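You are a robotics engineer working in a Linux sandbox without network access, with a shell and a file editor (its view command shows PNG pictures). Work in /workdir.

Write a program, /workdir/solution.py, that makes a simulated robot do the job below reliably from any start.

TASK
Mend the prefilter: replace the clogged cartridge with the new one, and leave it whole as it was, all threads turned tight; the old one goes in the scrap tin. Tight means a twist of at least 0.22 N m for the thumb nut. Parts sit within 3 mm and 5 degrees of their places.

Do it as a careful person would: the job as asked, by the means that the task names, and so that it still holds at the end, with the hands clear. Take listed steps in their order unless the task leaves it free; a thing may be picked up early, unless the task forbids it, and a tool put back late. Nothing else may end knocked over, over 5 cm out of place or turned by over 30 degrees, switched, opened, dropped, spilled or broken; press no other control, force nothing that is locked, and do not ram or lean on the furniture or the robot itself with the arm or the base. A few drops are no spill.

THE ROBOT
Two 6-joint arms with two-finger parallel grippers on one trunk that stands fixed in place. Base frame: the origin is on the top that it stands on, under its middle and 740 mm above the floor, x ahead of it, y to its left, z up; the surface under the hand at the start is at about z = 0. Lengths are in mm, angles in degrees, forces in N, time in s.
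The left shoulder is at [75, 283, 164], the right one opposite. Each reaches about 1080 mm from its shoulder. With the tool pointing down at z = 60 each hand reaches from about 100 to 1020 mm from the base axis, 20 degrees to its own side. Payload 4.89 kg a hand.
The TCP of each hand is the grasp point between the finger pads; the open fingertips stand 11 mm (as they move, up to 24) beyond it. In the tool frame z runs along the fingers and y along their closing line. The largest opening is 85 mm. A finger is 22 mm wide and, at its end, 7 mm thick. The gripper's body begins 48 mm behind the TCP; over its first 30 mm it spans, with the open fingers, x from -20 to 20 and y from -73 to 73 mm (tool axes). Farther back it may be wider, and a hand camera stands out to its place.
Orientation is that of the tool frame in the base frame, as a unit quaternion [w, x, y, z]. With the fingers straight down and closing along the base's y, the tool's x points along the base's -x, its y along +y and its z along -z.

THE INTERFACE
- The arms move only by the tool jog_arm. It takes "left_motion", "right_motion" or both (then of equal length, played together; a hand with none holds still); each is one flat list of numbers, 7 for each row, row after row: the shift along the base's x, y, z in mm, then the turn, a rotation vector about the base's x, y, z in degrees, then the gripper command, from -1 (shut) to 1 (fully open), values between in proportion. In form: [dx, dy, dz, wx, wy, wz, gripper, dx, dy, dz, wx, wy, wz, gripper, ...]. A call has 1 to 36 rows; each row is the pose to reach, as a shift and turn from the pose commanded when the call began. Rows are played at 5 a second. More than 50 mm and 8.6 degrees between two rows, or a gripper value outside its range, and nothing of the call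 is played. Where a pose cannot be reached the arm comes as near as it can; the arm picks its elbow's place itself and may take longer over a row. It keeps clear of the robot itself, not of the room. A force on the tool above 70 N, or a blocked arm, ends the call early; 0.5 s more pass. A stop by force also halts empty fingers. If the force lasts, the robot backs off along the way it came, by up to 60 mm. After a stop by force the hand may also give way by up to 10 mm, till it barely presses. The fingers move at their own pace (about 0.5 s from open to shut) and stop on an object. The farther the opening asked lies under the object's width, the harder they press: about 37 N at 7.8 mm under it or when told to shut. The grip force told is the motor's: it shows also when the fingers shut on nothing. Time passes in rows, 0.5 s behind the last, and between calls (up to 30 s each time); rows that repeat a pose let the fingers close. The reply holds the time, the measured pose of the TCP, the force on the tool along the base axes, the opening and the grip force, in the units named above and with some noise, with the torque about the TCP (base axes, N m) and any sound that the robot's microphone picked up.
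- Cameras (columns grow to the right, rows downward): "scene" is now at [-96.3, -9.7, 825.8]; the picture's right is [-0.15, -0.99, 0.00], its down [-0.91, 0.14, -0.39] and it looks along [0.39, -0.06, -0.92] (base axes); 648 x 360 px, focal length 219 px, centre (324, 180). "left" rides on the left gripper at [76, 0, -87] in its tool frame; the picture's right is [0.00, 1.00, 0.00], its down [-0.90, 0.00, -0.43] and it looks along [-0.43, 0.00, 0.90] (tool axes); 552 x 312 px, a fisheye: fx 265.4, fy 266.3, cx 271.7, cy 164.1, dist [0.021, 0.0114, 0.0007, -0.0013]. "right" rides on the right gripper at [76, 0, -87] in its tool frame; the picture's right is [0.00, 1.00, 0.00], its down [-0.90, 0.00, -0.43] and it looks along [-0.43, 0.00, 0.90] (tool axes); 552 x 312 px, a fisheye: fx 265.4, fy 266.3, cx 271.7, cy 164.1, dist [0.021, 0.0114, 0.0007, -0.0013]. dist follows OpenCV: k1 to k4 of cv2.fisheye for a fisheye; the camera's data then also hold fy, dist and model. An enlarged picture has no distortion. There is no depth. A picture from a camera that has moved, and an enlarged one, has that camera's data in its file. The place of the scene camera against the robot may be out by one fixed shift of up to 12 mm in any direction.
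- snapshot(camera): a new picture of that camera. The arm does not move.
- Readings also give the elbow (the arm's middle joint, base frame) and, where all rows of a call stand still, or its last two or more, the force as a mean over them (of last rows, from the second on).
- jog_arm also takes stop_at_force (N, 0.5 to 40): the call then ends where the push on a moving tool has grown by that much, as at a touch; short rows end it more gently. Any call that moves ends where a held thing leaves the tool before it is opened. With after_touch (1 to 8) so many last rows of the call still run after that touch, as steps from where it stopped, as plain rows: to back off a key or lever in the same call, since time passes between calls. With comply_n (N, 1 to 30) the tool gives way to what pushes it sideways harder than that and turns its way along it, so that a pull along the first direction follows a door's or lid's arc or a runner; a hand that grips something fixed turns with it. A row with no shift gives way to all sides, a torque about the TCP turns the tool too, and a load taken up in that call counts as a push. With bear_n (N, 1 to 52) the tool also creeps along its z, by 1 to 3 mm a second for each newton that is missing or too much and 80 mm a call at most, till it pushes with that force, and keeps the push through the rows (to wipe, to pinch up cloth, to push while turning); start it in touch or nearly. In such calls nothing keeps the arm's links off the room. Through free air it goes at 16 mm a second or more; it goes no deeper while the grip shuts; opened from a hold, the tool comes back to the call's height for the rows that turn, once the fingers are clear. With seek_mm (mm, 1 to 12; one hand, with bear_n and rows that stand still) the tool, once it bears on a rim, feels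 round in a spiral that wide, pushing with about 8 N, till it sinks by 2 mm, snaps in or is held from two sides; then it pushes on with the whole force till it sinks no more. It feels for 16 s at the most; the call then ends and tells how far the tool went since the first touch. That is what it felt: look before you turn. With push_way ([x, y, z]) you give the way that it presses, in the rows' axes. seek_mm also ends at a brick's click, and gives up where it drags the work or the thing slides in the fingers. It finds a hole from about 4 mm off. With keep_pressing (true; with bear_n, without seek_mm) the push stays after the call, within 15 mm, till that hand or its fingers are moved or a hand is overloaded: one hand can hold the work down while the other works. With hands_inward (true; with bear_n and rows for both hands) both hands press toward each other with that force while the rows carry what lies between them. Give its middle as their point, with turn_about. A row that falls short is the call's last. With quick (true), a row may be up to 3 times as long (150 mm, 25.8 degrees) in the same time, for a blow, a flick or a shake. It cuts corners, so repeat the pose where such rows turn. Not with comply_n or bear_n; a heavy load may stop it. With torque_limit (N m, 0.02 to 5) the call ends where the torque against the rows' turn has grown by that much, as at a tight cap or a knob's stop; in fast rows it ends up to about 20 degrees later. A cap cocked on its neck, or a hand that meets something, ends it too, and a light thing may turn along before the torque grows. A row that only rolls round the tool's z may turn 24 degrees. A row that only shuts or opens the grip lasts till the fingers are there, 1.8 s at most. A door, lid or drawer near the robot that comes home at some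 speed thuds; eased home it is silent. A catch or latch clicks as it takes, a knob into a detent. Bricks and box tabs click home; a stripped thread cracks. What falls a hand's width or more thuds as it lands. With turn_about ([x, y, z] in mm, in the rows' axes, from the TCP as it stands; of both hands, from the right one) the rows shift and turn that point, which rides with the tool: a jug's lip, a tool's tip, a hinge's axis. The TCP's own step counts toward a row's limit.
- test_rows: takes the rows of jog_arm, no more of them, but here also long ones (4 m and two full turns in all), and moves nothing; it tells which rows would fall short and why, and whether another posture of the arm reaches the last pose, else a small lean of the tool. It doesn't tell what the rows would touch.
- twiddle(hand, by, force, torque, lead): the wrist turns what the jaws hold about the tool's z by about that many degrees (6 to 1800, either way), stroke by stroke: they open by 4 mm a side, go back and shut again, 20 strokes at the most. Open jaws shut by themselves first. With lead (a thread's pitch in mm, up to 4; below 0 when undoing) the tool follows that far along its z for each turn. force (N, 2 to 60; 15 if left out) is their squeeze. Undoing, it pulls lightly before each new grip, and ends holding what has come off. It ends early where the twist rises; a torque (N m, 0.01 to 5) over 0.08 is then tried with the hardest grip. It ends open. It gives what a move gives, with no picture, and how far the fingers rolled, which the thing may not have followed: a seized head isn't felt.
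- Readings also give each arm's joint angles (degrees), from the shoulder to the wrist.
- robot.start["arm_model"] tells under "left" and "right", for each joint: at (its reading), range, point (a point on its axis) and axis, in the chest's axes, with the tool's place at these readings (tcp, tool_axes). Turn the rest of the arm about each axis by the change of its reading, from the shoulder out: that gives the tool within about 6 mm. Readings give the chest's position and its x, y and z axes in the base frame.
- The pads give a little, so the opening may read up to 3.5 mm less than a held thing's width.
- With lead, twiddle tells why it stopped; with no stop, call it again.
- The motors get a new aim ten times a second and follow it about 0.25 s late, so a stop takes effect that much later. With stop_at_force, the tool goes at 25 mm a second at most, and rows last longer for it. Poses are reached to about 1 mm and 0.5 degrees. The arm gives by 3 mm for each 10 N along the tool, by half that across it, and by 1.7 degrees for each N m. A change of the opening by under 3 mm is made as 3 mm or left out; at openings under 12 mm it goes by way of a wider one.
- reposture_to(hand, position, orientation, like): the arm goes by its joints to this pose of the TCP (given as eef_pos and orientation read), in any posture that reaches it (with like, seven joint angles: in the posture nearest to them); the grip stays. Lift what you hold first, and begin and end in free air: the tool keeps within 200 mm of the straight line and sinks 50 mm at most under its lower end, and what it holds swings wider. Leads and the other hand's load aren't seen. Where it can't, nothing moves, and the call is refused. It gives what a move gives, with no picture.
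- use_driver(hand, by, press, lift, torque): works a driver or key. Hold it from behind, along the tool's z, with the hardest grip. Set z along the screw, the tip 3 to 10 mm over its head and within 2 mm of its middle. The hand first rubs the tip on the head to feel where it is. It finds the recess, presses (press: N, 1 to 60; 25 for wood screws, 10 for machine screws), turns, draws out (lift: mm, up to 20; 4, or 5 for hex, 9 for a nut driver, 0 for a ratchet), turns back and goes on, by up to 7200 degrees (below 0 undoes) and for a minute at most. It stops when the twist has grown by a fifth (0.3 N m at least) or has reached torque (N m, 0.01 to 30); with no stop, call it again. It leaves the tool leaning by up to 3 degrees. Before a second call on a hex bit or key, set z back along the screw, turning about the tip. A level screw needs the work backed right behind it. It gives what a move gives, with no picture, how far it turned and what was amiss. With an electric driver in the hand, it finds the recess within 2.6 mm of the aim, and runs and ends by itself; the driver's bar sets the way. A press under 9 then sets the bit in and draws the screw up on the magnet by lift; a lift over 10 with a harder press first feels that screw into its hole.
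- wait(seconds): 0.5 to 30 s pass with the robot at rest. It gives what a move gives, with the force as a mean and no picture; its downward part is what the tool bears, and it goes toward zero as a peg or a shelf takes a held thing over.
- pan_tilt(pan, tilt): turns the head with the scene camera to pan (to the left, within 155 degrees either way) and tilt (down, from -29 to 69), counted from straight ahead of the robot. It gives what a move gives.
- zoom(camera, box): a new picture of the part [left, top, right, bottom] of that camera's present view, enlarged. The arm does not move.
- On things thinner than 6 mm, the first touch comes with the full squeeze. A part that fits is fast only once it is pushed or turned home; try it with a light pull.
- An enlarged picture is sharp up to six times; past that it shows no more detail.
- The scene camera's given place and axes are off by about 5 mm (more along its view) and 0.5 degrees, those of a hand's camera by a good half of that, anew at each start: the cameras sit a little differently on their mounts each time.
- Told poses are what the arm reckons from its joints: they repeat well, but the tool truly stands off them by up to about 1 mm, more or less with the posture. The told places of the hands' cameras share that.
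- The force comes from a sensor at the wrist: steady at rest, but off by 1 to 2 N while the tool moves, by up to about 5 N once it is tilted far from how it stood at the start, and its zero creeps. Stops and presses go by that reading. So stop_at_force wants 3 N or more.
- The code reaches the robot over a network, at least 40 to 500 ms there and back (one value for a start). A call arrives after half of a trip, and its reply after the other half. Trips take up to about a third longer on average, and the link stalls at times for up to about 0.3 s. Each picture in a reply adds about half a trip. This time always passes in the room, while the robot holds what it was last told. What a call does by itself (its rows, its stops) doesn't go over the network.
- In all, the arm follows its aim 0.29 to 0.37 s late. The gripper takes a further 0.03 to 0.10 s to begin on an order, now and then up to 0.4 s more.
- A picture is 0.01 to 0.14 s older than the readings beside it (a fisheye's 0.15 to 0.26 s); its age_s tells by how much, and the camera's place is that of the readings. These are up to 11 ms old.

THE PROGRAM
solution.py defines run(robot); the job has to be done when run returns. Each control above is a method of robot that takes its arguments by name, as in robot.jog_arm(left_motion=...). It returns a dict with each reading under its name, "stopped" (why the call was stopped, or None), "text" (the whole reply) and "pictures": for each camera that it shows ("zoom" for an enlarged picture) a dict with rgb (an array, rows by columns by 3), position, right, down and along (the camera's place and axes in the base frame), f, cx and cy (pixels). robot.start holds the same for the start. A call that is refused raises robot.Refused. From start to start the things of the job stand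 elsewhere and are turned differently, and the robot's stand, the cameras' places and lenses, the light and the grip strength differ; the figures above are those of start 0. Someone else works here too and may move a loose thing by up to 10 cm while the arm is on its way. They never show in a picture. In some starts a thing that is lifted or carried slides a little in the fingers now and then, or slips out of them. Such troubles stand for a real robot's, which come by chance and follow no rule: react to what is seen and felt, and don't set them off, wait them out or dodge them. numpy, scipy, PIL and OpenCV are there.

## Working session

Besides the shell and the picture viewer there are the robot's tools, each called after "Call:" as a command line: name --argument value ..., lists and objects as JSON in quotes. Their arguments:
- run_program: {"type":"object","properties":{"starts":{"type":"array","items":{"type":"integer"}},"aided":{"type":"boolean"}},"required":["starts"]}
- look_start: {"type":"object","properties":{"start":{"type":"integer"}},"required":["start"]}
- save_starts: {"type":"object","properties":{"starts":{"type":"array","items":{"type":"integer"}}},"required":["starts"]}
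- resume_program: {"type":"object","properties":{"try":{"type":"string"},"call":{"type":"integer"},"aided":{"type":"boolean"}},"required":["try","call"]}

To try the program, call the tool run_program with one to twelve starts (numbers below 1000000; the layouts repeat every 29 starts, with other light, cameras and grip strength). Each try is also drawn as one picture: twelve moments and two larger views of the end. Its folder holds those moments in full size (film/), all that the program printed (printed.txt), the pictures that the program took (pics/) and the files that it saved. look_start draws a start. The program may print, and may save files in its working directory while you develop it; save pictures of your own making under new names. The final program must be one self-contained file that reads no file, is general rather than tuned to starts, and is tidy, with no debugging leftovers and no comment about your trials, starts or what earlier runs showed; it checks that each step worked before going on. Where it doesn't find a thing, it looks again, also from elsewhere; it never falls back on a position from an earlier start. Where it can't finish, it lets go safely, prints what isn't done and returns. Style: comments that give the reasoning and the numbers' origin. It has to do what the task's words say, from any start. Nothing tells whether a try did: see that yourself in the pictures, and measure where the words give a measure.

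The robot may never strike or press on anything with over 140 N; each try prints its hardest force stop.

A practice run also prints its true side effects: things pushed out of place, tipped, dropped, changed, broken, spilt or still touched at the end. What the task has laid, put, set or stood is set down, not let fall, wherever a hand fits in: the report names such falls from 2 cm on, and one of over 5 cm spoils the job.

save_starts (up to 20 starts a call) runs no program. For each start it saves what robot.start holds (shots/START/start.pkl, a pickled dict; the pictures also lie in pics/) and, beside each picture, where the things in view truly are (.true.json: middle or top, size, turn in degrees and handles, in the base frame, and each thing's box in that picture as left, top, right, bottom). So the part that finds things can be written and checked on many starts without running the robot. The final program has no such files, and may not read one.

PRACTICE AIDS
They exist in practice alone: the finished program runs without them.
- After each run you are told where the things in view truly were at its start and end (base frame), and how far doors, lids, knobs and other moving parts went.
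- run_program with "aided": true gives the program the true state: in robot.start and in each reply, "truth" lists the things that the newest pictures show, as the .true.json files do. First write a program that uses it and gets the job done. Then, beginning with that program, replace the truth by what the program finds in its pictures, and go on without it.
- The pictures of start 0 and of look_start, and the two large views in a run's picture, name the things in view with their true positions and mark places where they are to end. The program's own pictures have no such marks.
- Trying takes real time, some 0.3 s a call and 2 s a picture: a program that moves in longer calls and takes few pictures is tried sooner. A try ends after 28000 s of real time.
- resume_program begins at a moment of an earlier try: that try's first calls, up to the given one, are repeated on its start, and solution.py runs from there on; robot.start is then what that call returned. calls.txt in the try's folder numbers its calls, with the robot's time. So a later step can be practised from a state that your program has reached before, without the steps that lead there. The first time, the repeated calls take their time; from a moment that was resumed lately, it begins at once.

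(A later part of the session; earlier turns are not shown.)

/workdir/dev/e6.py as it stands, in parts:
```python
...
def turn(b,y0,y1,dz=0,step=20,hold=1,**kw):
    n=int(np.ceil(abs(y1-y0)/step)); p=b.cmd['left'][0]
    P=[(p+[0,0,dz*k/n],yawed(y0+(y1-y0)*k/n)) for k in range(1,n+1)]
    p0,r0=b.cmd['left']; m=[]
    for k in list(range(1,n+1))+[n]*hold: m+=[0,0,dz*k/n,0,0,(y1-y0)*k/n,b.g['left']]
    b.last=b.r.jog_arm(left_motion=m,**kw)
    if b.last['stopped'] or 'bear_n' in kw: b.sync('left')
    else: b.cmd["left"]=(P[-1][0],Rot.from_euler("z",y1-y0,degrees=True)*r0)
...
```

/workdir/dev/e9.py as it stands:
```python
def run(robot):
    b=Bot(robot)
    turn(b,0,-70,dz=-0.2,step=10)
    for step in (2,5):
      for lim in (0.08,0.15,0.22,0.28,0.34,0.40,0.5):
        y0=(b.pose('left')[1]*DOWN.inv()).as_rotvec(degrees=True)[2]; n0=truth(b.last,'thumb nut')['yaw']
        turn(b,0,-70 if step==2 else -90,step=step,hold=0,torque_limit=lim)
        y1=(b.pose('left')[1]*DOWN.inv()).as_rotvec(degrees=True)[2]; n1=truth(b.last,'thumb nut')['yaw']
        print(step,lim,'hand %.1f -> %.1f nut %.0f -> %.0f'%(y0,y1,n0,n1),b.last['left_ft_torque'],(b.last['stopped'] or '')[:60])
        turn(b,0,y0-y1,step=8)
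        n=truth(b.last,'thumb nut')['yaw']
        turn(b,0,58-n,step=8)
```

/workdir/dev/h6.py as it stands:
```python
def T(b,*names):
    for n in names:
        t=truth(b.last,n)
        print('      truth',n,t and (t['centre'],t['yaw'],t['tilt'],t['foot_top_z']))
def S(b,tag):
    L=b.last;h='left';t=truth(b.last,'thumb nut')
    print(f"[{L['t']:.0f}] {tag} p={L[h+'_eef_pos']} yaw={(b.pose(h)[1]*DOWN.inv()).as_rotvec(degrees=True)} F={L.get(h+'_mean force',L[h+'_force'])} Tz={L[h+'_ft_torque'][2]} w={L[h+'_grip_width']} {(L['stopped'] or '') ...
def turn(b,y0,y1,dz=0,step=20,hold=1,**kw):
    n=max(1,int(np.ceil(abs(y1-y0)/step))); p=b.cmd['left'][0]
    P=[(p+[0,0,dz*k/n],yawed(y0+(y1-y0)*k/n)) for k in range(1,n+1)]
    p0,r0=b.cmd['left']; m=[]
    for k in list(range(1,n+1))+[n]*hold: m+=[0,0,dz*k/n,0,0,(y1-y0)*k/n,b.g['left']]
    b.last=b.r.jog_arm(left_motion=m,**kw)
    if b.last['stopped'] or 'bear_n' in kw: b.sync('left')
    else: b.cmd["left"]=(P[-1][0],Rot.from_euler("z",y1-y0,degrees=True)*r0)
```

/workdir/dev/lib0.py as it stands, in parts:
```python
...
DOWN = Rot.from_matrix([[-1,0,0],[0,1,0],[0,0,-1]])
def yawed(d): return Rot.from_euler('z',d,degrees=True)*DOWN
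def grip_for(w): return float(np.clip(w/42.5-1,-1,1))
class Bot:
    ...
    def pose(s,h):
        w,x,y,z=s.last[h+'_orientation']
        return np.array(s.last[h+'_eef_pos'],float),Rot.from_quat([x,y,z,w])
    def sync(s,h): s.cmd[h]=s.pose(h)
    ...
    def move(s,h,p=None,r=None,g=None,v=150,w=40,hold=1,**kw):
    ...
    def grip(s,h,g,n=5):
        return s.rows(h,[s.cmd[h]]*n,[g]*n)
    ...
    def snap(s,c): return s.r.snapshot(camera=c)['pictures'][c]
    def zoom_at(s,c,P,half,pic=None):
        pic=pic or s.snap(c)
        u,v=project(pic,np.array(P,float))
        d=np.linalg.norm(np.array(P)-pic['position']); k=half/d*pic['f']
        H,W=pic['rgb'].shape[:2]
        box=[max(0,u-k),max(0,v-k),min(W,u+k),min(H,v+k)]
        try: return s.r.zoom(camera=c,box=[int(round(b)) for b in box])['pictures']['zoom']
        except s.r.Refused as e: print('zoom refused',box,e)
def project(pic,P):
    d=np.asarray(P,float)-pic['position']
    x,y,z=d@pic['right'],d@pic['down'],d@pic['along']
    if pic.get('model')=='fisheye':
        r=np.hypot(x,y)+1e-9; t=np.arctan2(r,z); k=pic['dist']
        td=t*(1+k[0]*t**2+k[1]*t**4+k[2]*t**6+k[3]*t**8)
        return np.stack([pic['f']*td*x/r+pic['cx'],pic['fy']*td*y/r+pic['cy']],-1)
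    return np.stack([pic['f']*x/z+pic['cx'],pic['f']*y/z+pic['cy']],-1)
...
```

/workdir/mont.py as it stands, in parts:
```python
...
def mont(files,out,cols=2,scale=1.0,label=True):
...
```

Call:
resume_program --try "004_start0" --call 31 --aided true

```text
start 0: the program ran to its end; ended at 195 s after 124 calls; force stops 0; side effects: rf knob is still touched; picture: runs/013_start0/film.png
truly, at the start (base frame, mm): new cartridge middle [171.0, 98.0, 48.0], turned 122.0 degrees; sealing disc middle [340.0, 120.0, 130.0], turned -90.0 degrees; filter housing middle [340.0, 120.0, 94.0], turned -90.0 degrees; thumb nut middle [340.0, 120.0, 173.0], turned -90.0 degrees; clogged cartridge middle [340.0, 120.0, 74.0], turned -90.0 degrees; scrap top [317.0, -116.0, 4.0], turned 4.0 degrees; leaflet middle [555.0, 251.0, 133.0], turned -98.0 degrees; scrap tin middle [317.0, -116.0, 18.0], turned 4.0 degrees
truly, at the end (base frame, mm): new cartridge middle [171.0, 98.0, 48.0], turned 122.0 degrees; sealing disc middle [340.0, 120.0, 130.0], turned -90.0 degrees; filter housing middle [340.0, 120.0, 94.0], turned -90.0 degrees; thumb nut middle [340.0, 120.0, 173.0], turned -34.0 degrees; clogged cartridge middle [340.0, 120.0, 74.0], turned -90.0 degrees; scrap top [317.0, -116.0, 4.0], turned 4.0 degrees; scrap tin middle [317.0, -116.0, 18.0], turned 4.0 degrees; leaflet middle [555.0, 251.0, 133.0], turned -98.0 degrees
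0.0 -90.0 mean 0.033 sd 0.127 [-0.06, -0.03, 0.18, 0.04, -0.11, 0.18, 0.14, -0.14, 0.21, -0.08]
5.2 -84.0 mean -0.035 sd 0.077 [-0.12, -0.12, -0.11, -0.09, -0.05, 0.06, 0.01, 0.11, -0.06, 0.02]
10.2 -79.0 mean 0.023 sd 0.078 [0.09, 0.02, -0.09, -0.03, 0.13, 0.11, -0.1, -0.03, 0.07, 0.06]
15.2 -74.0 mean -0.010 sd 0.044 [0.03, -0.03, -0.01, -0.05, -0.04, -0.06, -0.06, 0.0, 0.05, 0.07]
20.0 -69.0 mean -0.001 sd 0.005 [0.0, -0.01, 0.0, 0.0, 0.0, 0.0, 0.0, 0.01, -0.01, 0.0]
25.1 -64.0 mean -0.002 sd 0.004 [0.0, 0.0, -0.01, 0.0, 0.0, 0.0, 0.0, -0.01, 0.0, 0.0]
29.9 -59.0 mean -0.006 sd 0.005 [-0.01, -0.01, 0.0, -0.01, 0.0, 0.0, -0.01, -0.01, 0.0, -0.01]
35.2 -54.0 mean -0.017 sd 0.005 [-0.02, -0.02, -0.02, -0.02, -0.02, -0.01, -0.01, -0.01, -0.02, -0.02]
40.0 -49.0 mean -0.021 sd 0.003 [-0.03, -0.02, -0.02, -0.02, -0.02, -0.02, -0.02, -0.02, -0.02, -0.02]
45.1 -44.0 mean -0.014 sd 0.005 [-0.01, -0.01, -0.02, -0.01, -0.01, -0.01, -0.02, -0.01, -0.02, -0.02]
49.8 -39.0 mean -0.016 sd 0.007 [-0.02, -0.01, -0.01, -0.01, -0.02, -0.01, -0.03, -0.02, -0.02, -0.01]
```

```bash
cd /workdir
sed -i 's/n=int(np.ceil(abs(y1-y0)\/step))/n=max(1,int(np.ceil(abs(y1-y0)\/step)))/' dev/h6.py; cat dev/lib0.py dev/h6.py dev/e9.py > solution.py
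```

```text
(no output)
```

Call:
resume_program --try "009_start0" --call 242 --aided true

```text
start 0: the program ran to its end; ended at 769 s after 43 calls; force stops 0; side effects: rf knob is still touched; picture: runs/014_start0/film.png
truly, at the start (base frame, mm): new cartridge middle [171.0, 98.0, 48.0], turned 122.0 degrees; sealing disc middle [340.0, 120.0, 130.0], turned -90.0 degrees; filter housing middle [340.0, 120.0, 94.0], turned -90.0 degrees; thumb nut middle [340.0, 120.0, 173.0], turned -90.0 degrees; clogged cartridge middle [340.0, 120.0, 74.0], turned -90.0 degrees; scrap top [317.0, -116.0, 4.0], turned 4.0 degrees; leaflet middle [555.0, 251.0, 133.0], turned -98.0 degrees; scrap tin middle [317.0, -116.0, 18.0], turned 4.0 degrees
truly, at the end (base frame, mm): new cartridge middle [340.0, 120.0, 74.0], turned 128.0 degrees; sealing disc middle [340.0, 120.0, 130.0], turned -90.0 degrees; filter housing middle [340.0, 120.0, 94.0], turned -90.0 degrees; thumb nut middle [340.0, 120.0, 173.0], turned 58.0 degrees; clogged cartridge middle [318.0, -118.0, 52.0], turned -90.0 degrees; scrap top [317.0, -116.0, 4.0], turned 4.0 degrees; scrap tin middle [317.0, -116.0, 18.0], turned 4.0 degrees; leaflet middle [555.0, 251.0, 133.0], turned -98.0 degrees
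2 0.08 hand 70.2 -> 47.8 nut 61 -> 39 [-0.09, 0.22, -0.05] stopped in row 13 (left hand): the torque grew by the amount
2 0.15 hand 66.6 -> 42.9 nut 58 -> 34 [-0.3, -0.25, -0.13] stopped in row 13 (left hand): the torque grew by the amount
2 0.22 hand 66.8 -> 40.1 nut 58 -> 32 [0.35, 0.34, -0.19] stopped in row 14 (left hand): the torque grew by the amount
2 0.28 hand 66.3 -> 35.9 nut 58 -> 28 [0.26, 0.37, -0.23] stopped in row 16 (left hand): the torque grew by the amount
2 0.34 hand 65.9 -> 32.7 nut 58 -> 25 [0.0, 0.21, 0.02] stopped in row 18 (left hand): the torque grew by the amount
2 0.4 hand 66.2 -> 29.2 nut 58 -> 22 [0.48, 0.24, -0.06] stopped in row 20 (left hand): the torque grew by the amount
2 0.5 hand 65.7 -> 23.7 nut 58 -> 18 [-0.19, 0.08, -0.39] stopped in row 22 (left hand): the torque grew by the amount
5 0.08 hand 64.0 -> 43.4 nut 58 -> 37 [0.21, 0.18, -0.13] stopped in row 6 (left hand): the torque grew by the amount 
5 0.15 hand 64.7 -> 42.5 nut 58 -> 36 [-0.11, 0.2, -0.11] stopped in row 7 (left hand): the torque grew by the amount 
5 0.22 hand 65.1 -> 37.8 nut 58 -> 31 [0.23, 0.39, -0.21] stopped in row 7 (left hand): the torque grew by the amount 
5 0.28 hand 64.9 -> 35.5 nut 58 -> 29 [-0.45, -0.12, -0.21] stopped in row 7 (left hand): the torque grew by the amount 
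5 0.34 hand 65.5 -> 30.9 nut 58 -> 24 [-0.61, -0.35, -0.33] stopped in row 8 (left hand): the torque grew by the amount 
5 0.4 hand 65.6 -> 29.3 nut 58 -> 22 [0.4, 0.25, -0.26] stopped in row 8 (left hand): the torque grew by the amount 
5 0.5 hand 65.2 -> 24.4 nut 57 -> 17 [-0.71, -0.21, -0.35] stopped in row 9 (left hand): the torque grew by the amount
```

```bash
cd /workdir
python3 - <<'E'
import pickle
for s in (9,14,25,38,0,6):
    st=pickle.load(open(f'shots/{s}/start.pkl','rb')); print(s,st['right_eef_pos'],st['right_elbow'],st['right_joint angles'],st['left_eef_pos'],st['left_elbow'])
E
cat > dev/base.py <<'E'
KNOWN={}; HELD={}
H='left'
PARTS={'thumb nut':(22,6,52),'filter housing':(136,10,56),'sealing disc':(18,12,44),'clogged cartridge':(95,7,68),'new cartridge':(95,7,68)}
class B(Bot):
    def rows(s,h,poses,grips,**kw):
        r=Bot.rows(s,h,poses,grips,**kw); s.watch(); return r
    def watch(s):
        L=s.last
        ex=[l for l in L['text'].split('\n') if not l.startswith(('t:','left','right','chest','head pan','stop','hardest'))]
        if ex: print(L['t'],'TEXT',ex)
        if L['stopped'] and 'as much as was asked' not in L['stopped']: print(L['t'],'STOP',L['stopped'])
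        for t in L['truth']:
            n=t['name']
            if 'centre' not in t: continue
            c=np.array(t['centre'])
            if n in HELD:
                p,r=s.pose(H); o=r.inv().apply(c-p)
                if HELD[n] is None: HELD[n]=(o,t['tilt'])
                elif np.linalg.norm(o-HELD[n][0])>1.8 or abs(t['tilt']-HELD[n][1])>1.5:
                    print(L['t'],'INHAND',n,HELD[n],'->',o,t['tilt'],'at',p,'w',L['left_grip_width']); HELD[n]=(o,t['tilt'])
            elif n in KNOWN and np.linalg.norm(c-KNOWN[n]['centre'])>2.5:
                print(L['t'],'MOVED',n,KNOWN[n]['centre'],'->',c,t['yaw'],t['tilt'],'tcp',s.pose(H)[0])
            KNOWN[n]=t
    def keep(s,tag,pic):
        if pic is None: return
        s.k=getattr(s,'k',0)+1
        pic=dict(pic); pic['png']=cv2.imencode('.png',pic.pop('rgb'))[1].tobytes()
        pickle.dump(dict(tag=tag,pic=pic,truth=dict(KNOWN),pos=s.last['left_eef_pos'],quat=s.last['left_orientation'],w=s.last['left_grip_width']),open(f'd_{s.k:03d}_{tag.replace(" ","_")}.pkl','wb'))
    def zoom_tool(s,P,half):
        p,r=s.pose(H); M=r.as_matrix()
        pic=dict(position=p+M@[76,0,-87],right=M@[0,1,0],down=M@[-.902,0,-.432],along=M@[-.432,0,.902],f=265.4,fy=266.3,cx=271.7,cy=164.1,dist=[0.021,0.0114,0.0007,-0.0013],model='fisheye',rgb=np.zeros((312,552)))
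        return s.zoom_at(H,P,half,pic)
def xy(n): return np.array(KNOWN[n]['centre'][:2]+[0.])
def Z(z): return np.array([0,0,z])
def up(b,z): p=b.cmd[H][0].copy(); p[2]=z; return b.move(H,p)
def over(b,P,z,g=None):
    up(b,max(z,b.cmd[H][0][2])); b.move(H,P+Z(b.cmd[H][0][2]),yawed(0),g=g); b.move(H,P+Z(z),hold=3)
    e=np.linalg.norm(b.pose(H)[0]-P-Z(z))
    if e>3: print('SHORT',P,b.pose(H)[0]); b.sync(H)
def fetch(b,n,foot=0):
    h,lift,op=PARTS[n]; top=foot+h
    P=xy(n); over(b,P,max(top+130,215),grip_for(op))
    if foot==0: b.keep('far '+n,b.snap(H))
    for k in range(3):
        P=xy(n); b.move(H,P+Z(b.cmd[H][0][2])); b.move(H,P+Z(top+45),hold=3)
        b.keep('near '+n,b.zoom_tool(P+Z(top),50))
        if np.linalg.norm(xy(n)-P)<2: break
        up(b,215)
    b.move(H,P+Z(top+lift),v=60,hold=2); b.grip(H,-1,4); HELD[n]=None; b.watch()
    b.keep('gripped '+n,b.zoom_tool(b.pose(H)[0]-Z(lift+10),45))
    return h+lift
def held(b,n): b.keep('held '+n,b.zoom_tool(b.pose(H)[0]-Z(PARTS[n][1]+10),45))
def put(b,n,P,foot,off):
    b.move(H,P+Z(b.cmd[H][0][2])); held(b,n); b.move(H,P+Z(foot+off+15),hold=1)
    b.move(H,P+Z(foot+off-6),v=15,stop_at_force=4); print(b.last['t'],'put',n,b.pose(H)[0]-P-Z(foot+off))
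    HELD.clear(); b.grip(H,grip_for(PARTS[n][2]),3)
def insert(b,n,F,foot,off,release=True):
    b.move(H,F+Z(b.cmd[H][0][2]),hold=2); held(b,n)
    p,r=b.pose(H); o=xy(n)-p; o[2]=0
    A=F-(o if np.linalg.norm(o)>1.6 else 0)
    for k in range(5):
        b.move(H,A+Z(b.cmd[H][0][2]),hold=0); b.move(H,A+Z(foot+off-10),v=25,stop_at_force=8)
        dz=b.pose(H)[0][2]-foot-off
        print(b.last['t'],'insert',n,b.pose(H)[0]-F-Z(foot+off),b.last['left_force'],KNOWN[n]['centre'],KNOWN[n]['tilt'])
        if KNOWN[n]['foot_top_z'][0]<foot+1.5: break
        o=xy(n)-F; A=A-o*0.7
    if release: HELD.clear(); b.grip(H,grip_for(PARTS[n][2]),3)
def spin(b,y0,y1,dz=0,step=20,hold=0,**kw):
    n=max(1,int(np.ceil(abs(y1-y0)/step))); p,r0=b.cmd[H]; m=[]
    for k in list(range(1,n+1))+[n]*hold: m+=[0,0,dz*k/n,0,0,(y1-y0)*k/n,b.g[H]]
    b.last=b.r.jog_arm(left_motion=m,**kw)
    if b.last['stopped'] or 'bear_n' in kw: b.sync(H)
    else: b.cmd[H]=(p+Z(dz),Rot.from_euler('z',y1-y0,degrees=True)*r0)
    b.watch()
def run(robot):
    b=B(robot); b.watch()
    b.move('right',[520,-430,430]); print('right',b.last['right_eef_pos'],b.last['right_elbow'])
    b.move(H,[480,330,430])
    b.last=robot.pan_tilt(pan=-5,tilt=64); b.watch()
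    sc=b.snap('scene'); b.keep('scene',sc)
    uv=project(sc,np.array([[x,y,z] for x in(80,520) for y in (-420,380) for z in (0,)],float))
    box=[max(0,uv[:,0].min()),max(0,uv[:,1].min()),min(648,uv[:,0].max()),min(360,uv[:,1].max())]
    b.keep('scenezoom',robot.zoom(camera='scene',box=[int(v) for v in box])['pictures']['zoom'])
    F=xy('filter housing'); print({k:(v['centre'],v['yaw']) for k,v in KNOWN.items()})
    lf=KNOWN['leaflet']; a=np.radians(lf['yaw']+90); nrm=np.array([np.cos(a),np.sin(a),0])
    spots=[]
    for k in range(3):
        best=None
        for x in range(150,420,10):
            for y in range(-100,400,10):
                P=np.array([x,y,0.])
                d=min([np.linalg.norm(P-F)-20,np.linalg.norm(P-xy('new cartridge')),np.linalg.norm(P-xy('scrap tin'))-60,(xy('leaflet')-P)@nrm-96+50,np.linalg.norm(P-[60,420,0])-130,np.linalg.norm(P)-70]+[np.linalg.norm(P-q) for q in spots])
                sc=min(d,125)-0.05*np.linalg.norm(P-F)
                if best is None or sc>best[0]: best=(sc,P,d)
        spots.append(best[1]); print('spot',best)
    over(b,F,330); b.keep('calib wide',b.snap(H))
    j0=b.last['left_joint angles'][-1]
    for z,y in ((330,0),(330,-120),(230,-120),(230,0),(230,100)):
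        b.move(H,F+Z(z),yawed(y),hold=3); b.keep('calib',b.zoom_tool(F+Z(165),55))
    lo,hi=-140-j0,140-j0
    spin(b,100,lo); z=190
    for k in range(12):
        b.move(H,F+Z(z),yawed(lo),g=grip_for(50),v=60); b.grip(H,-1,3)
        spin(b,lo,hi,dz=280/360); z+=280/360
        b.move(H,b.cmd[H][0]+Z(8),v=15,stop_at_force=5,hold=0)
        if not b.last['stopped']: break
        b.cmd[H]=(F+Z(z),yawed(hi)); b.sync(H); b.grip(H,grip_for(50),2); spin(b,hi,lo,step=24)
    print(b.last['t'],'nut off after',k+1,KNOWN['thumb nut']['centre']); HELD['thumb nut']=None; b.watch()
    up(b,215); spin(b,hi,0,step=12); put(b,'thumb nut',spots[0],0,28)
    o=fetch(b,'filter housing',26); b.move(H,F+Z(190+o),v=80); put(b,'filter housing',spots[1],0,o)
    o=fetch(b,'sealing disc',121); b.move(H,F+Z(190+o),v=80); put(b,'sealing disc',spots[2],0,o)
    S=xy('scrap tin'); over(b,S,260); b.keep('tin',b.snap(H))
    o=fetch(b,'clogged cartridge',26); b.move(H,F+Z(190+o),v=80); put(b,'clogged cartridge',xy('scrap tin'),4,o)
    up(b,260); b.keep('tin after',b.snap(H))
    o=fetch(b,'new cartridge'); up(b,190+o); insert(b,'new cartridge',F,26,o); up(b,230); b.keep('seated new cartridge',b.zoom_tool(F+Z(121),50))
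    o=fetch(b,'sealing disc'); up(b,190+o); insert(b,'sealing disc',F,121,o); up(b,230); b.keep('seated sealing disc',b.zoom_tool(F+Z(130),50))
    o=fetch(b,'filter housing'); up(b,190+o); insert(b,'filter housing',F,26,o); up(b,230); b.keep('seated filter housing',b.zoom_tool(F+Z(155),50))
    o=fetch(b,'thumb nut'); up(b,190+o); b.move(H,F+Z(190+o)); spin(b,0,hi,step=12); b.move(H,F+Z(208),hold=2); held(b,'thumb nut')
    b.move(H,F+Z(185),v=10,stop_at_force=5); print('nut touch',b.pose(H)[0]-F,KNOWN['thumb nut']['centre'])
    spin(b,hi,lo,bear_n=5,torque_limit=0.15); z=b.pose(H)[0][2]
    b.move(H,b.cmd[H][0]+Z(8),v=15,stop_at_force=8,hold=0); print('engaged',bool(b.last['stopped']),z); HELD.clear()
    for k in range(10):
        b.grip(H,grip_for(50),2); y=(b.cmd[H][1]*DOWN.inv()).as_euler('ZYX',degrees=True)[0]; y=(y+j0+180)%360-180-j0; spin(b,y,hi,step=24)
        b.move(H,F+Z(z),yawed(hi),v=60); b.grip(H,-1,3)
        spin(b,hi,lo,dz=-280/360,step=12,torque_limit=0.14); z-=280/360
        if b.last['stopped']: break
    y0=KNOWN['thumb nut']['yaw']; print('seat after',k+1,KNOWN['thumb nut'])
    spin(b,0,-32,step=3,torque_limit=0.5); print('trip .5',KNOWN['thumb nut']['yaw']-y0)
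    spin(b,0,-12,step=3); print('final',KNOWN['thumb nut']['yaw']-y0)
    b.grip(H,grip_for(56),2); up(b,260); b.keep('final',b.zoom_tool(F+Z(165),55))
    print({k:(v['centre'],v['tilt']) for k,v in KNOWN.items()})
E
cat dev/lib0.py dev/base.py > solution.py
```

```text
9 [500.3, -337.5, 363.0] [-3.0, -404.9, 583.9] [-6.8, -8.7, 0.0, 95.6, 87.0, 90.0, -6.7] [470.6, 59.5, 393.9] [93.0, 395.1, 587.0]
14 [523.8, -465.2, 416.1] [26.1, -399.0, 587.2] [-22.3, -5.3, 0.0, 84.9, 79.6, 90.0, -22.2] [471.5, 61.4, 404.7] [94.1, 395.0, 587.0]
25 [546.9, -435.1, 384.0] [42.1, -407.0, 587.9] [-17.7, -2.9, 0.0, 87.4, 84.4, 90.0, -17.8] [372.5, 109.2, 453.1] [6.1, 440.0, 585.0]
38 [527.4, -398.4, 374.4] [20.1, -403.0, 587.0] [-13.9, -5.7, 0.0, 91.4, 85.7, 90.1, -13.9] [465.9, 90.9, 374.0] [70.0, 407.9, 589.0]
0 [463.9, -100.1, 416.2] [68.1, -409.1, 589.1] [23.3, 1.6, 0.0, 78.3, 79.8, 90.0, 23.3] [454.7, 328.5, 433.2] [-36.1, 402.1, 578.2]
6 [368.8, -121.5, 464.9] [-1.1, -441.9, 584.2] [25.8, -8.7, 0.0, 80.4, 71.7, 90.0, 25.8] [446.8, 160.3, 442.3] [26.0, 423.1, 587.9]
```

Call:
run_program --starts '[1,9]' --aided true

```text
start 1: the program ran to its end; ended at 445 s after 238 calls; force stops 0; side effects: none; picture: runs/015_start1/film.png
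truly, at the start (base frame, mm): new cartridge middle [359.0, 13.0, 48.0], turned 123.0 degrees; sealing disc middle [290.0, 120.0, 130.0], turned -90.0 degrees; filter housing middle [290.0, 120.0, 94.0], turned -90.0 degrees; thumb nut middle [290.0, 120.0, 173.0], turned -90.0 degrees; clogged cartridge middle [290.0, 120.0, 74.0], turned -90.0 degrees; scrap top [415.0, -146.0, 4.0], turned -60.0 degrees; leaflet middle [551.0, 280.0, 133.0], turned -97.0 degrees; scrap tin middle [415.0, -146.0, 18.0], turned -60.0 degrees
truly, at the end (base frame, mm): new cartridge middle [290.0, 119.0, 74.0], turned 123.0 degrees; sealing disc middle [290.0, 120.0, 130.0], turned -90.0 degrees; filter housing middle [290.0, 119.0, 94.0], turned -90.0 degrees; thumb nut middle [290.0, 120.0, 173.0], turned -64.0 degrees; clogged cartridge middle [416.0, -146.0, 52.0], turned -90.0 degrees; scrap top [415.0, -146.0, 4.0], turned -60.0 degrees; leaflet middle [551.0, 280.0, 133.0], turned -97.0 degrees; scrap tin middle [415.0, -146.0, 18.0], turned -60.0 degrees
3.9 TEXT ['the right forearm leant on something, up to 51 N']
3.9 STOP stopped in row 13 (right hand): the arm was blocked (forearm on something outside); the commanded pose is now the measured one
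right [512.4, -375.9, 423.0] [11.9, -403.0, 585.8]
{'new cartridge': ([359.0, 13.0, 48.0], 123.0), 'sealing disc': ([290.0, 120.0, 130.0], -90.0), 'filter housing': ([290.0, 120.0, 94.0], -90.0), 'thumb nut': ([290.0, 120.0, 173.0], -90.0), 'clogged cartridge': ([290.0, 120.0, 74.0], -90.0), 'leaflet': ([551.0, 280.0, 133.0], -97.0), 'scrap tin': ([415.0, -146.0, 18.0], -60.0)}
spot (np.float64(117.71989011071948), array([150., 160.,   0.]), np.float64(125.60219778561037))
spot (np.float64(117.71989011071948), array([330., 260.,   0.]), np.float64(125.60219778561037))
spot (np.float64(117.6175884698833), array([220., -10.,   0.]), np.float64(127.648230602334))
131.9 MOVED thumb nut [290.0, 120.0, 179.0] -> [290. 119. 187.] -11.0 0 tcp [289.8 119.1 203.7]
131.9 nut off after 8 [290.0, 119.0, 187.0]
142.5 put thumb nut [-0.4 -1.   0.1]
167.6 put filter housing [ 0.2 -0.4  0.6]
190.8 put sealing disc [-0.4 -0.1 -0.3]
223.8 put clogged cartridge [0.2 0.5 0.6]
255.4 insert new cartridge [-0.4 -0.9  0.2] [0.0, 0.0, 1.6] [290.0, 119.0, 74.0] 0
281.9 insert sealing disc [0.7 0.4 0.1] [0.5, 0.0, 1.5] [290.0, 120.0, 130.0] 0
312.5 insert filter housing [ 0.  -0.3  0.1] [-0.2, -0.2, 1.1] [290.0, 120.0, 94.0] 0
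nut touch [  0.1  -0.3 197.5] [290.0, 120.0, 180.0]
engaged True 196.2
436.6 STOP stopped in row 22 (left hand): the torque grew by the amount asked; the commanded pose is now the measured one
seat after 7 {'name': 'thumb nut', 'centre': [290.0, 120.0, 173.0], 'size': [38.0, 38.0, 22.0], 'yaw': -39.0, 'tilt': 0, 'foot_top_z': [162.0, 184.0]}
439.6 STOP stopped in row 7 (left hand): the torque grew by the amount asked; the commanded pose is now the measured one
trip .5 -15.0
final -25.0
{'new cartridge': ([290.0, 119.0, 74.0], 0), 'sealing disc': ([290.0, 120.0, 130.0], 0), 'filter housing': ([290.0, 119.0, 94.0], 0), 'thumb nut': ([290.0, 120.0, 173.0], 0), 'clogged cartridge': ([416.0, -146.0, 52.0], 0), 'leaflet': ([551.0, 280.0, 133.0], 0), 'scrap tin': ([415.0, -146.0, 18.0], 0)}

start 9: the program ran to its end; ended at 424 s after 238 calls; force stops 0; side effects: none; picture: runs/015_start9/film.png
truly, at the start (base frame, mm): new cartridge middle [168.0, -100.0, 48.0], turned 63.0 degrees; sealing disc middle [340.0, 20.0, 130.0], turned -90.0 degrees; filter housing middle [340.0, 20.0, 94.0], turned -90.0 degrees; thumb nut middle [340.0, 20.0, 173.0], turned -90.0 degrees; clogged cartridge middle [340.0, 20.0, 74.0], turned -90.0 degrees; scrap top [330.0, -291.0, 4.0], turned -115.0 degrees; leaflet middle [595.0, -87.0, 133.0], turned -104.0 degrees; scrap tin middle [330.0, -291.0, 18.0], turned -115.0 degrees
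truly, at the end (base frame, mm): new cartridge middle [341.0, 20.0, 74.0], turned 63.0 degrees; sealing disc middle [340.0, 20.0, 130.0], turned -103.0 degrees; filter housing middle [340.0, 20.0, 94.0], turned -90.0 degrees; thumb nut middle [340.0, 20.0, 173.0], turned -62.0 degrees; clogged cartridge middle [330.0, -291.0, 52.0], turned -90.0 degrees; scrap top [330.0, -291.0, 4.0], turned -115.0 degrees; leaflet middle [595.0, -87.0, 133.0], turned -104.0 degrees; scrap tin middle [330.0, -291.0, 18.0], turned -115.0 degrees
right [520.3, -429.9, 430.0] [22.0, -400.0, 587.0]
{'new cartridge': ([168.0, -100.0, 48.0], 63.0), 'sealing disc': ([340.0, 20.0, 130.0], -90.0), 'filter housing': ([340.0, 20.0, 94.0], -90.0), 'thumb nut': ([340.0, 20.0, 173.0], -90.0), 'clogged cartridge': ([340.0, 20.0, 74.0], -90.0), 'leaflet': ([595.0, -87.0, 133.0], -104.0), 'scrap tin': ([330.0, -291.0, 18.0], -115.0)}
spot (np.float64(117.71989011071948), array([200.,  60.,   0.]), np.float64(125.60219778561037))
spot (np.float64(117.71989011071948), array([300., 160.,   0.]), np.float64(125.60219778561037))
spot (np.float64(114.40518994979145), array([410., 220.,   0.]), np.float64(125.29964086141668))
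124.1 MOVED thumb nut [340.0, 20.0, 179.0] -> [342.  23. 187.] -10.0 2 tcp [341.6  22.  204.4]
124.1 nut off after 8 [342.0, 23.0, 187.0]
133.9 put thumb nut [1.  2.8 1.2]
157.5 put filter housing [ 0.7 -0.5  0.4]
179.7 put sealing disc [ 0.1 -0.2 -0.5]
212.9 put clogged cartridge [-0.3  0.3  0.5]
243.5 insert new cartridge [ 0.1 -0.3  0.2] [0.1, 0.7, 1.1] [341.0, 20.0, 74.0] 0
269.4 insert sealing disc [ 0.2 -0.1 -0.1] [0.0, -0.2, 0.1] [340.0, 20.0, 130.0] 0
297.9 insert filter housing [-0.4 -0.2  0.6] [0.2, -0.2, 0.8] [340.0, 20.0, 94.0] 0
319.5 INHAND thumb nut (array([ 0.23, -0.53, 16.6 ]), 0) -> [ 1.17 -0.55 18.3 ] 0 at [340.3  20.  217.3] w 37.7
nut touch [ -0.3   0.7 198.8] [340.0, 20.0, 181.0]
engaged True 196.3
417.1 STOP stopped in row 22 (left hand): the torque grew by the amount asked; the commanded pose is now the measured one
seat after 7 {'name': 'thumb nut', 'centre': [340.0, 20.0, 173.0], 'size': [38.0, 38.0, 22.0], 'yaw': -42.0, 'tilt': 0, 'foot_top_z': [162.0, 184.0]}
419.8 STOP stopped in row 5 (left hand): the torque grew by the amount asked; the commanded pose is now the measured one
trip .5 -11.0
final -20.0
{'new cartridge': ([341.0, 20.0, 74.0], 0), 'sealing disc': ([340.0, 20.0, 130.0], 0), 'filter housing': ([340.0, 20.0, 94.0], 0), 'thumb nut': ([340.0, 20.0, 173.0], 0), 'clogged cartridge': ([330.0, -291.0, 52.0], 0), 'leaflet': ([595.0, -87.0, 133.0], 0), 'scrap tin': ([330.0, -291.0, 18.0], 0)}
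```

```bash
cd /workdir; ls runs
```

```text
003_start0
004_start0
005_start0
006_start0
007_start0
008_start0
009_start0
010_start0
011_start0
012_start0
013_start0
014_start0
015_start1
015_start9
```

```bash
cd /workdir
cat > dev/data.py <<'E'
import pickle,glob,cv2,numpy as np
def load(f):
    d=pickle.load(open(f,'rb')); p=d['pic']
    p['rgb']=cv2.imdecode(np.frombuffer(p.pop('png'),np.uint8),1); d['file']=f
    return d
def loadall(pat): return [load(f) for f in sorted(glob.glob(pat))]
def bgr(d,txt=None):
    im=d['pic']['rgb'][:,:,::-1].copy(); cv2.putText(im,txt or d['file'].split('/')[-1][2:-4],(5,22),0,0.8,(0,255,255),2); return im
E
ls runs/015_start9 | tr '\n' ' '; python3 - <<'E'
import sys; sys.path.insert(0,'dev')
from data import *; from mont import mont
D=loadall('runs/015_start9/d_*.pkl')
mont([bgr(d) for d in D if not d['tag'].startswith('gripped')][:35],'/tmp/m.png',7,0.42)
E
```

```text
calls.txt d_001_scene.pkl d_002_scenezoom.pkl d_003_calib_wide.pkl d_004_calib.pkl d_005_calib.pkl d_006_calib.pkl d_007_calib.pkl d_008_calib.pkl d_009_held_thumb_nut.pkl d_010_near_filter_housing.pkl d_011_gripped_filter_housing.pkl d_012_held_filter_housing.pkl d_013_near_sealing_disc.pkl d_014_gripped_sealing_disc.pkl d_015_held_sealing_disc.pkl d_016_tin.pkl d_017_near_clogged_cartridge.pkl d_018_gripped_clogged_cartridge.pkl d_019_held_clogged_cartridge.pkl d_020_tin_after.pkl d_021_far_new_cartridge.pkl d_022_near_new_cartridge.pkl d_023_gripped_new_cartridge.pkl d_024_held_new_cartridge.pkl d_025_seated_new_cartridge.pkl d_026_far_sealing_disc.pkl d_027_near_sealing_disc.pkl d_028_gripped_sealing_disc.pkl d_029_held_sealing_disc.pkl d_030_seated_sealing_disc.pkl d_031_far_filter_housing.pkl d_032_near_filter_housing.pkl d_033_gripped_filter_housing.pkl d_034_held_filter_housing.pkl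 d_035_seated_filter_housing.pkl d_036_far_thumb_nut.pkl d_037_near_thumb_nut.pkl d_038_gripped_thumb_nut.pkl d_039_held_thumb_nut.pkl d_040_final.pkl film film.png pics printed.txt solution.py 
```

View /tmp/m.png

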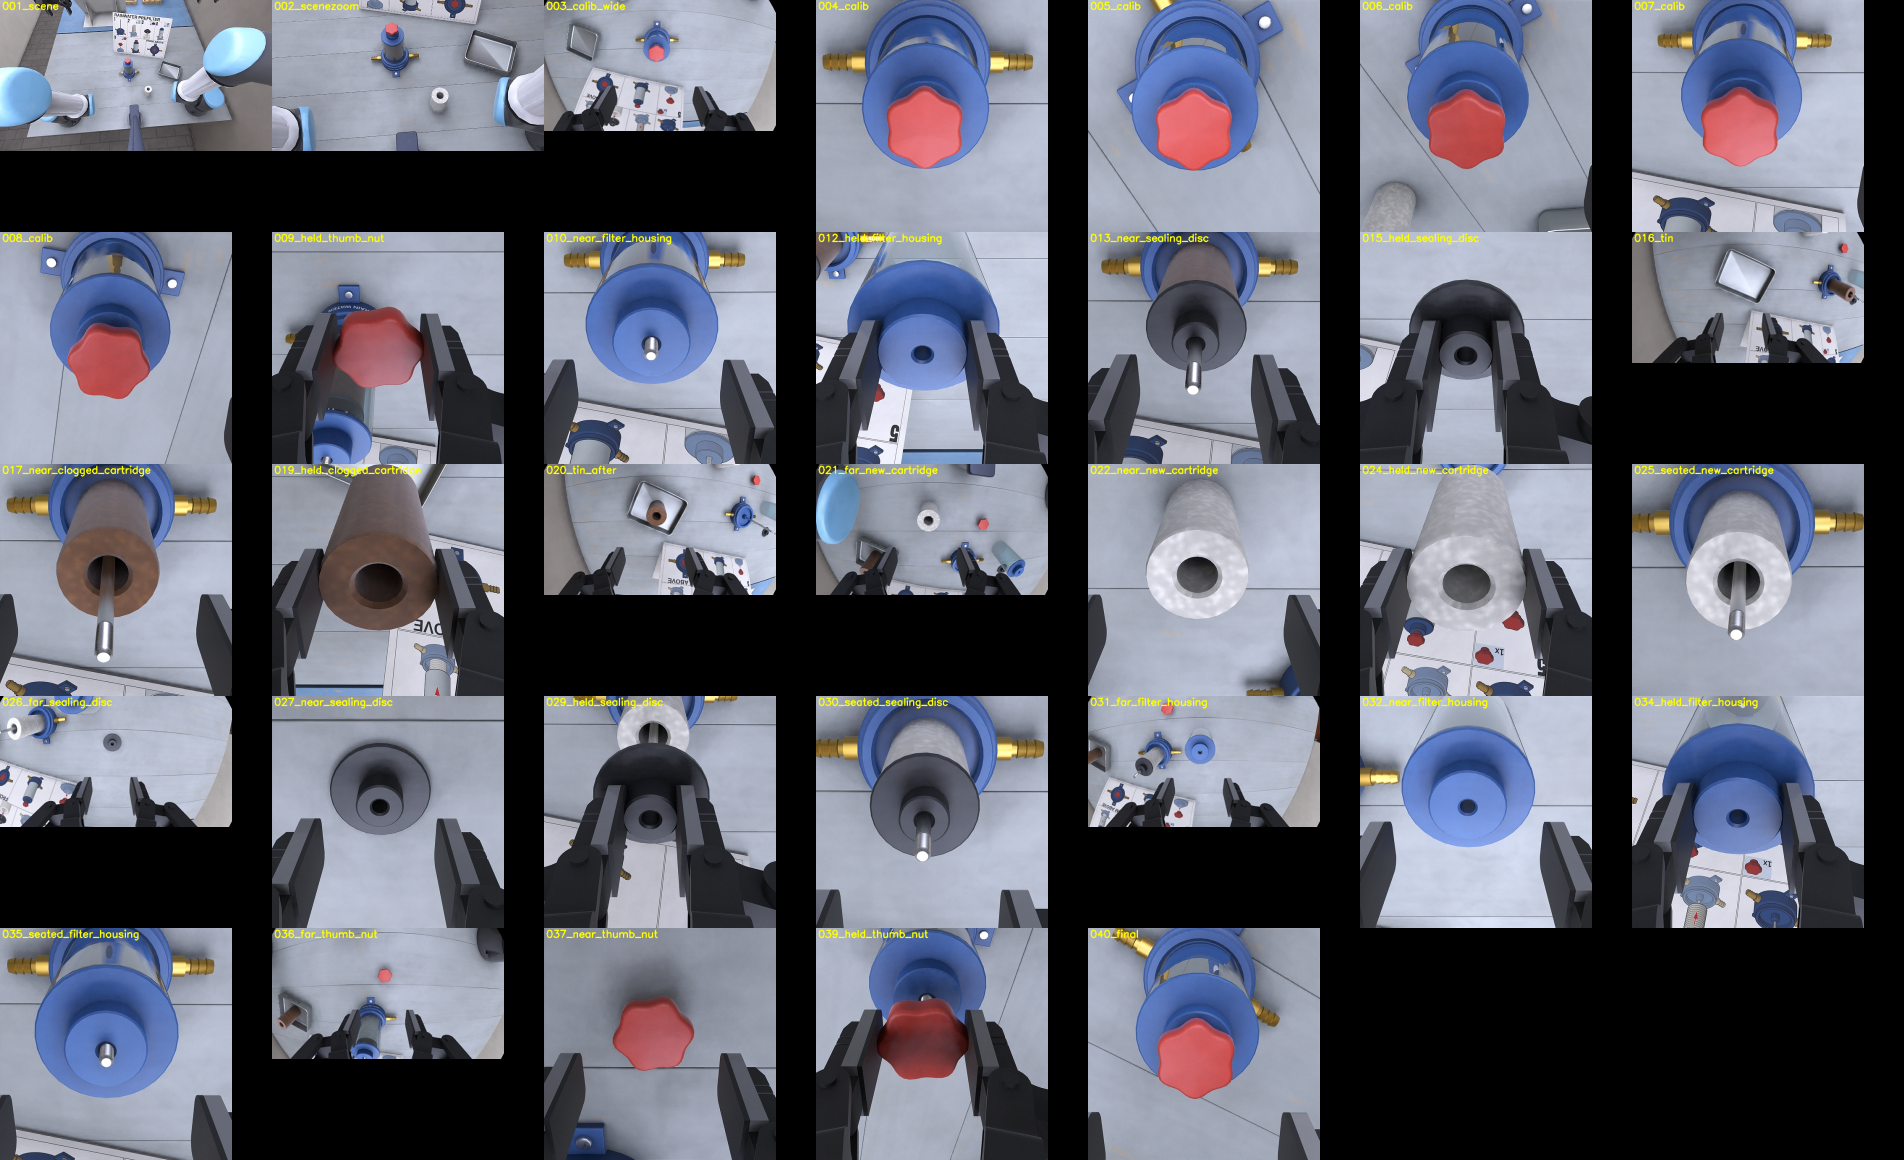

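```bash
cd /workdir; sed -i "s/b.move('right',\[520,-430,430\])/b.move('right',b.cmd['right'][0]+[0,0,120]); b.move('right',[650,-200,620])/" dev/base.py
cat > dev/quiet.py <<'E'
import builtins
_log=open('log.txt','w')
def print(*a,**k): builtins.print(*a,file=_log,flush=True)
E
cat dev/lib0.py dev/quiet.py dev/base.py > solution.py
```

```text
(no output)
```

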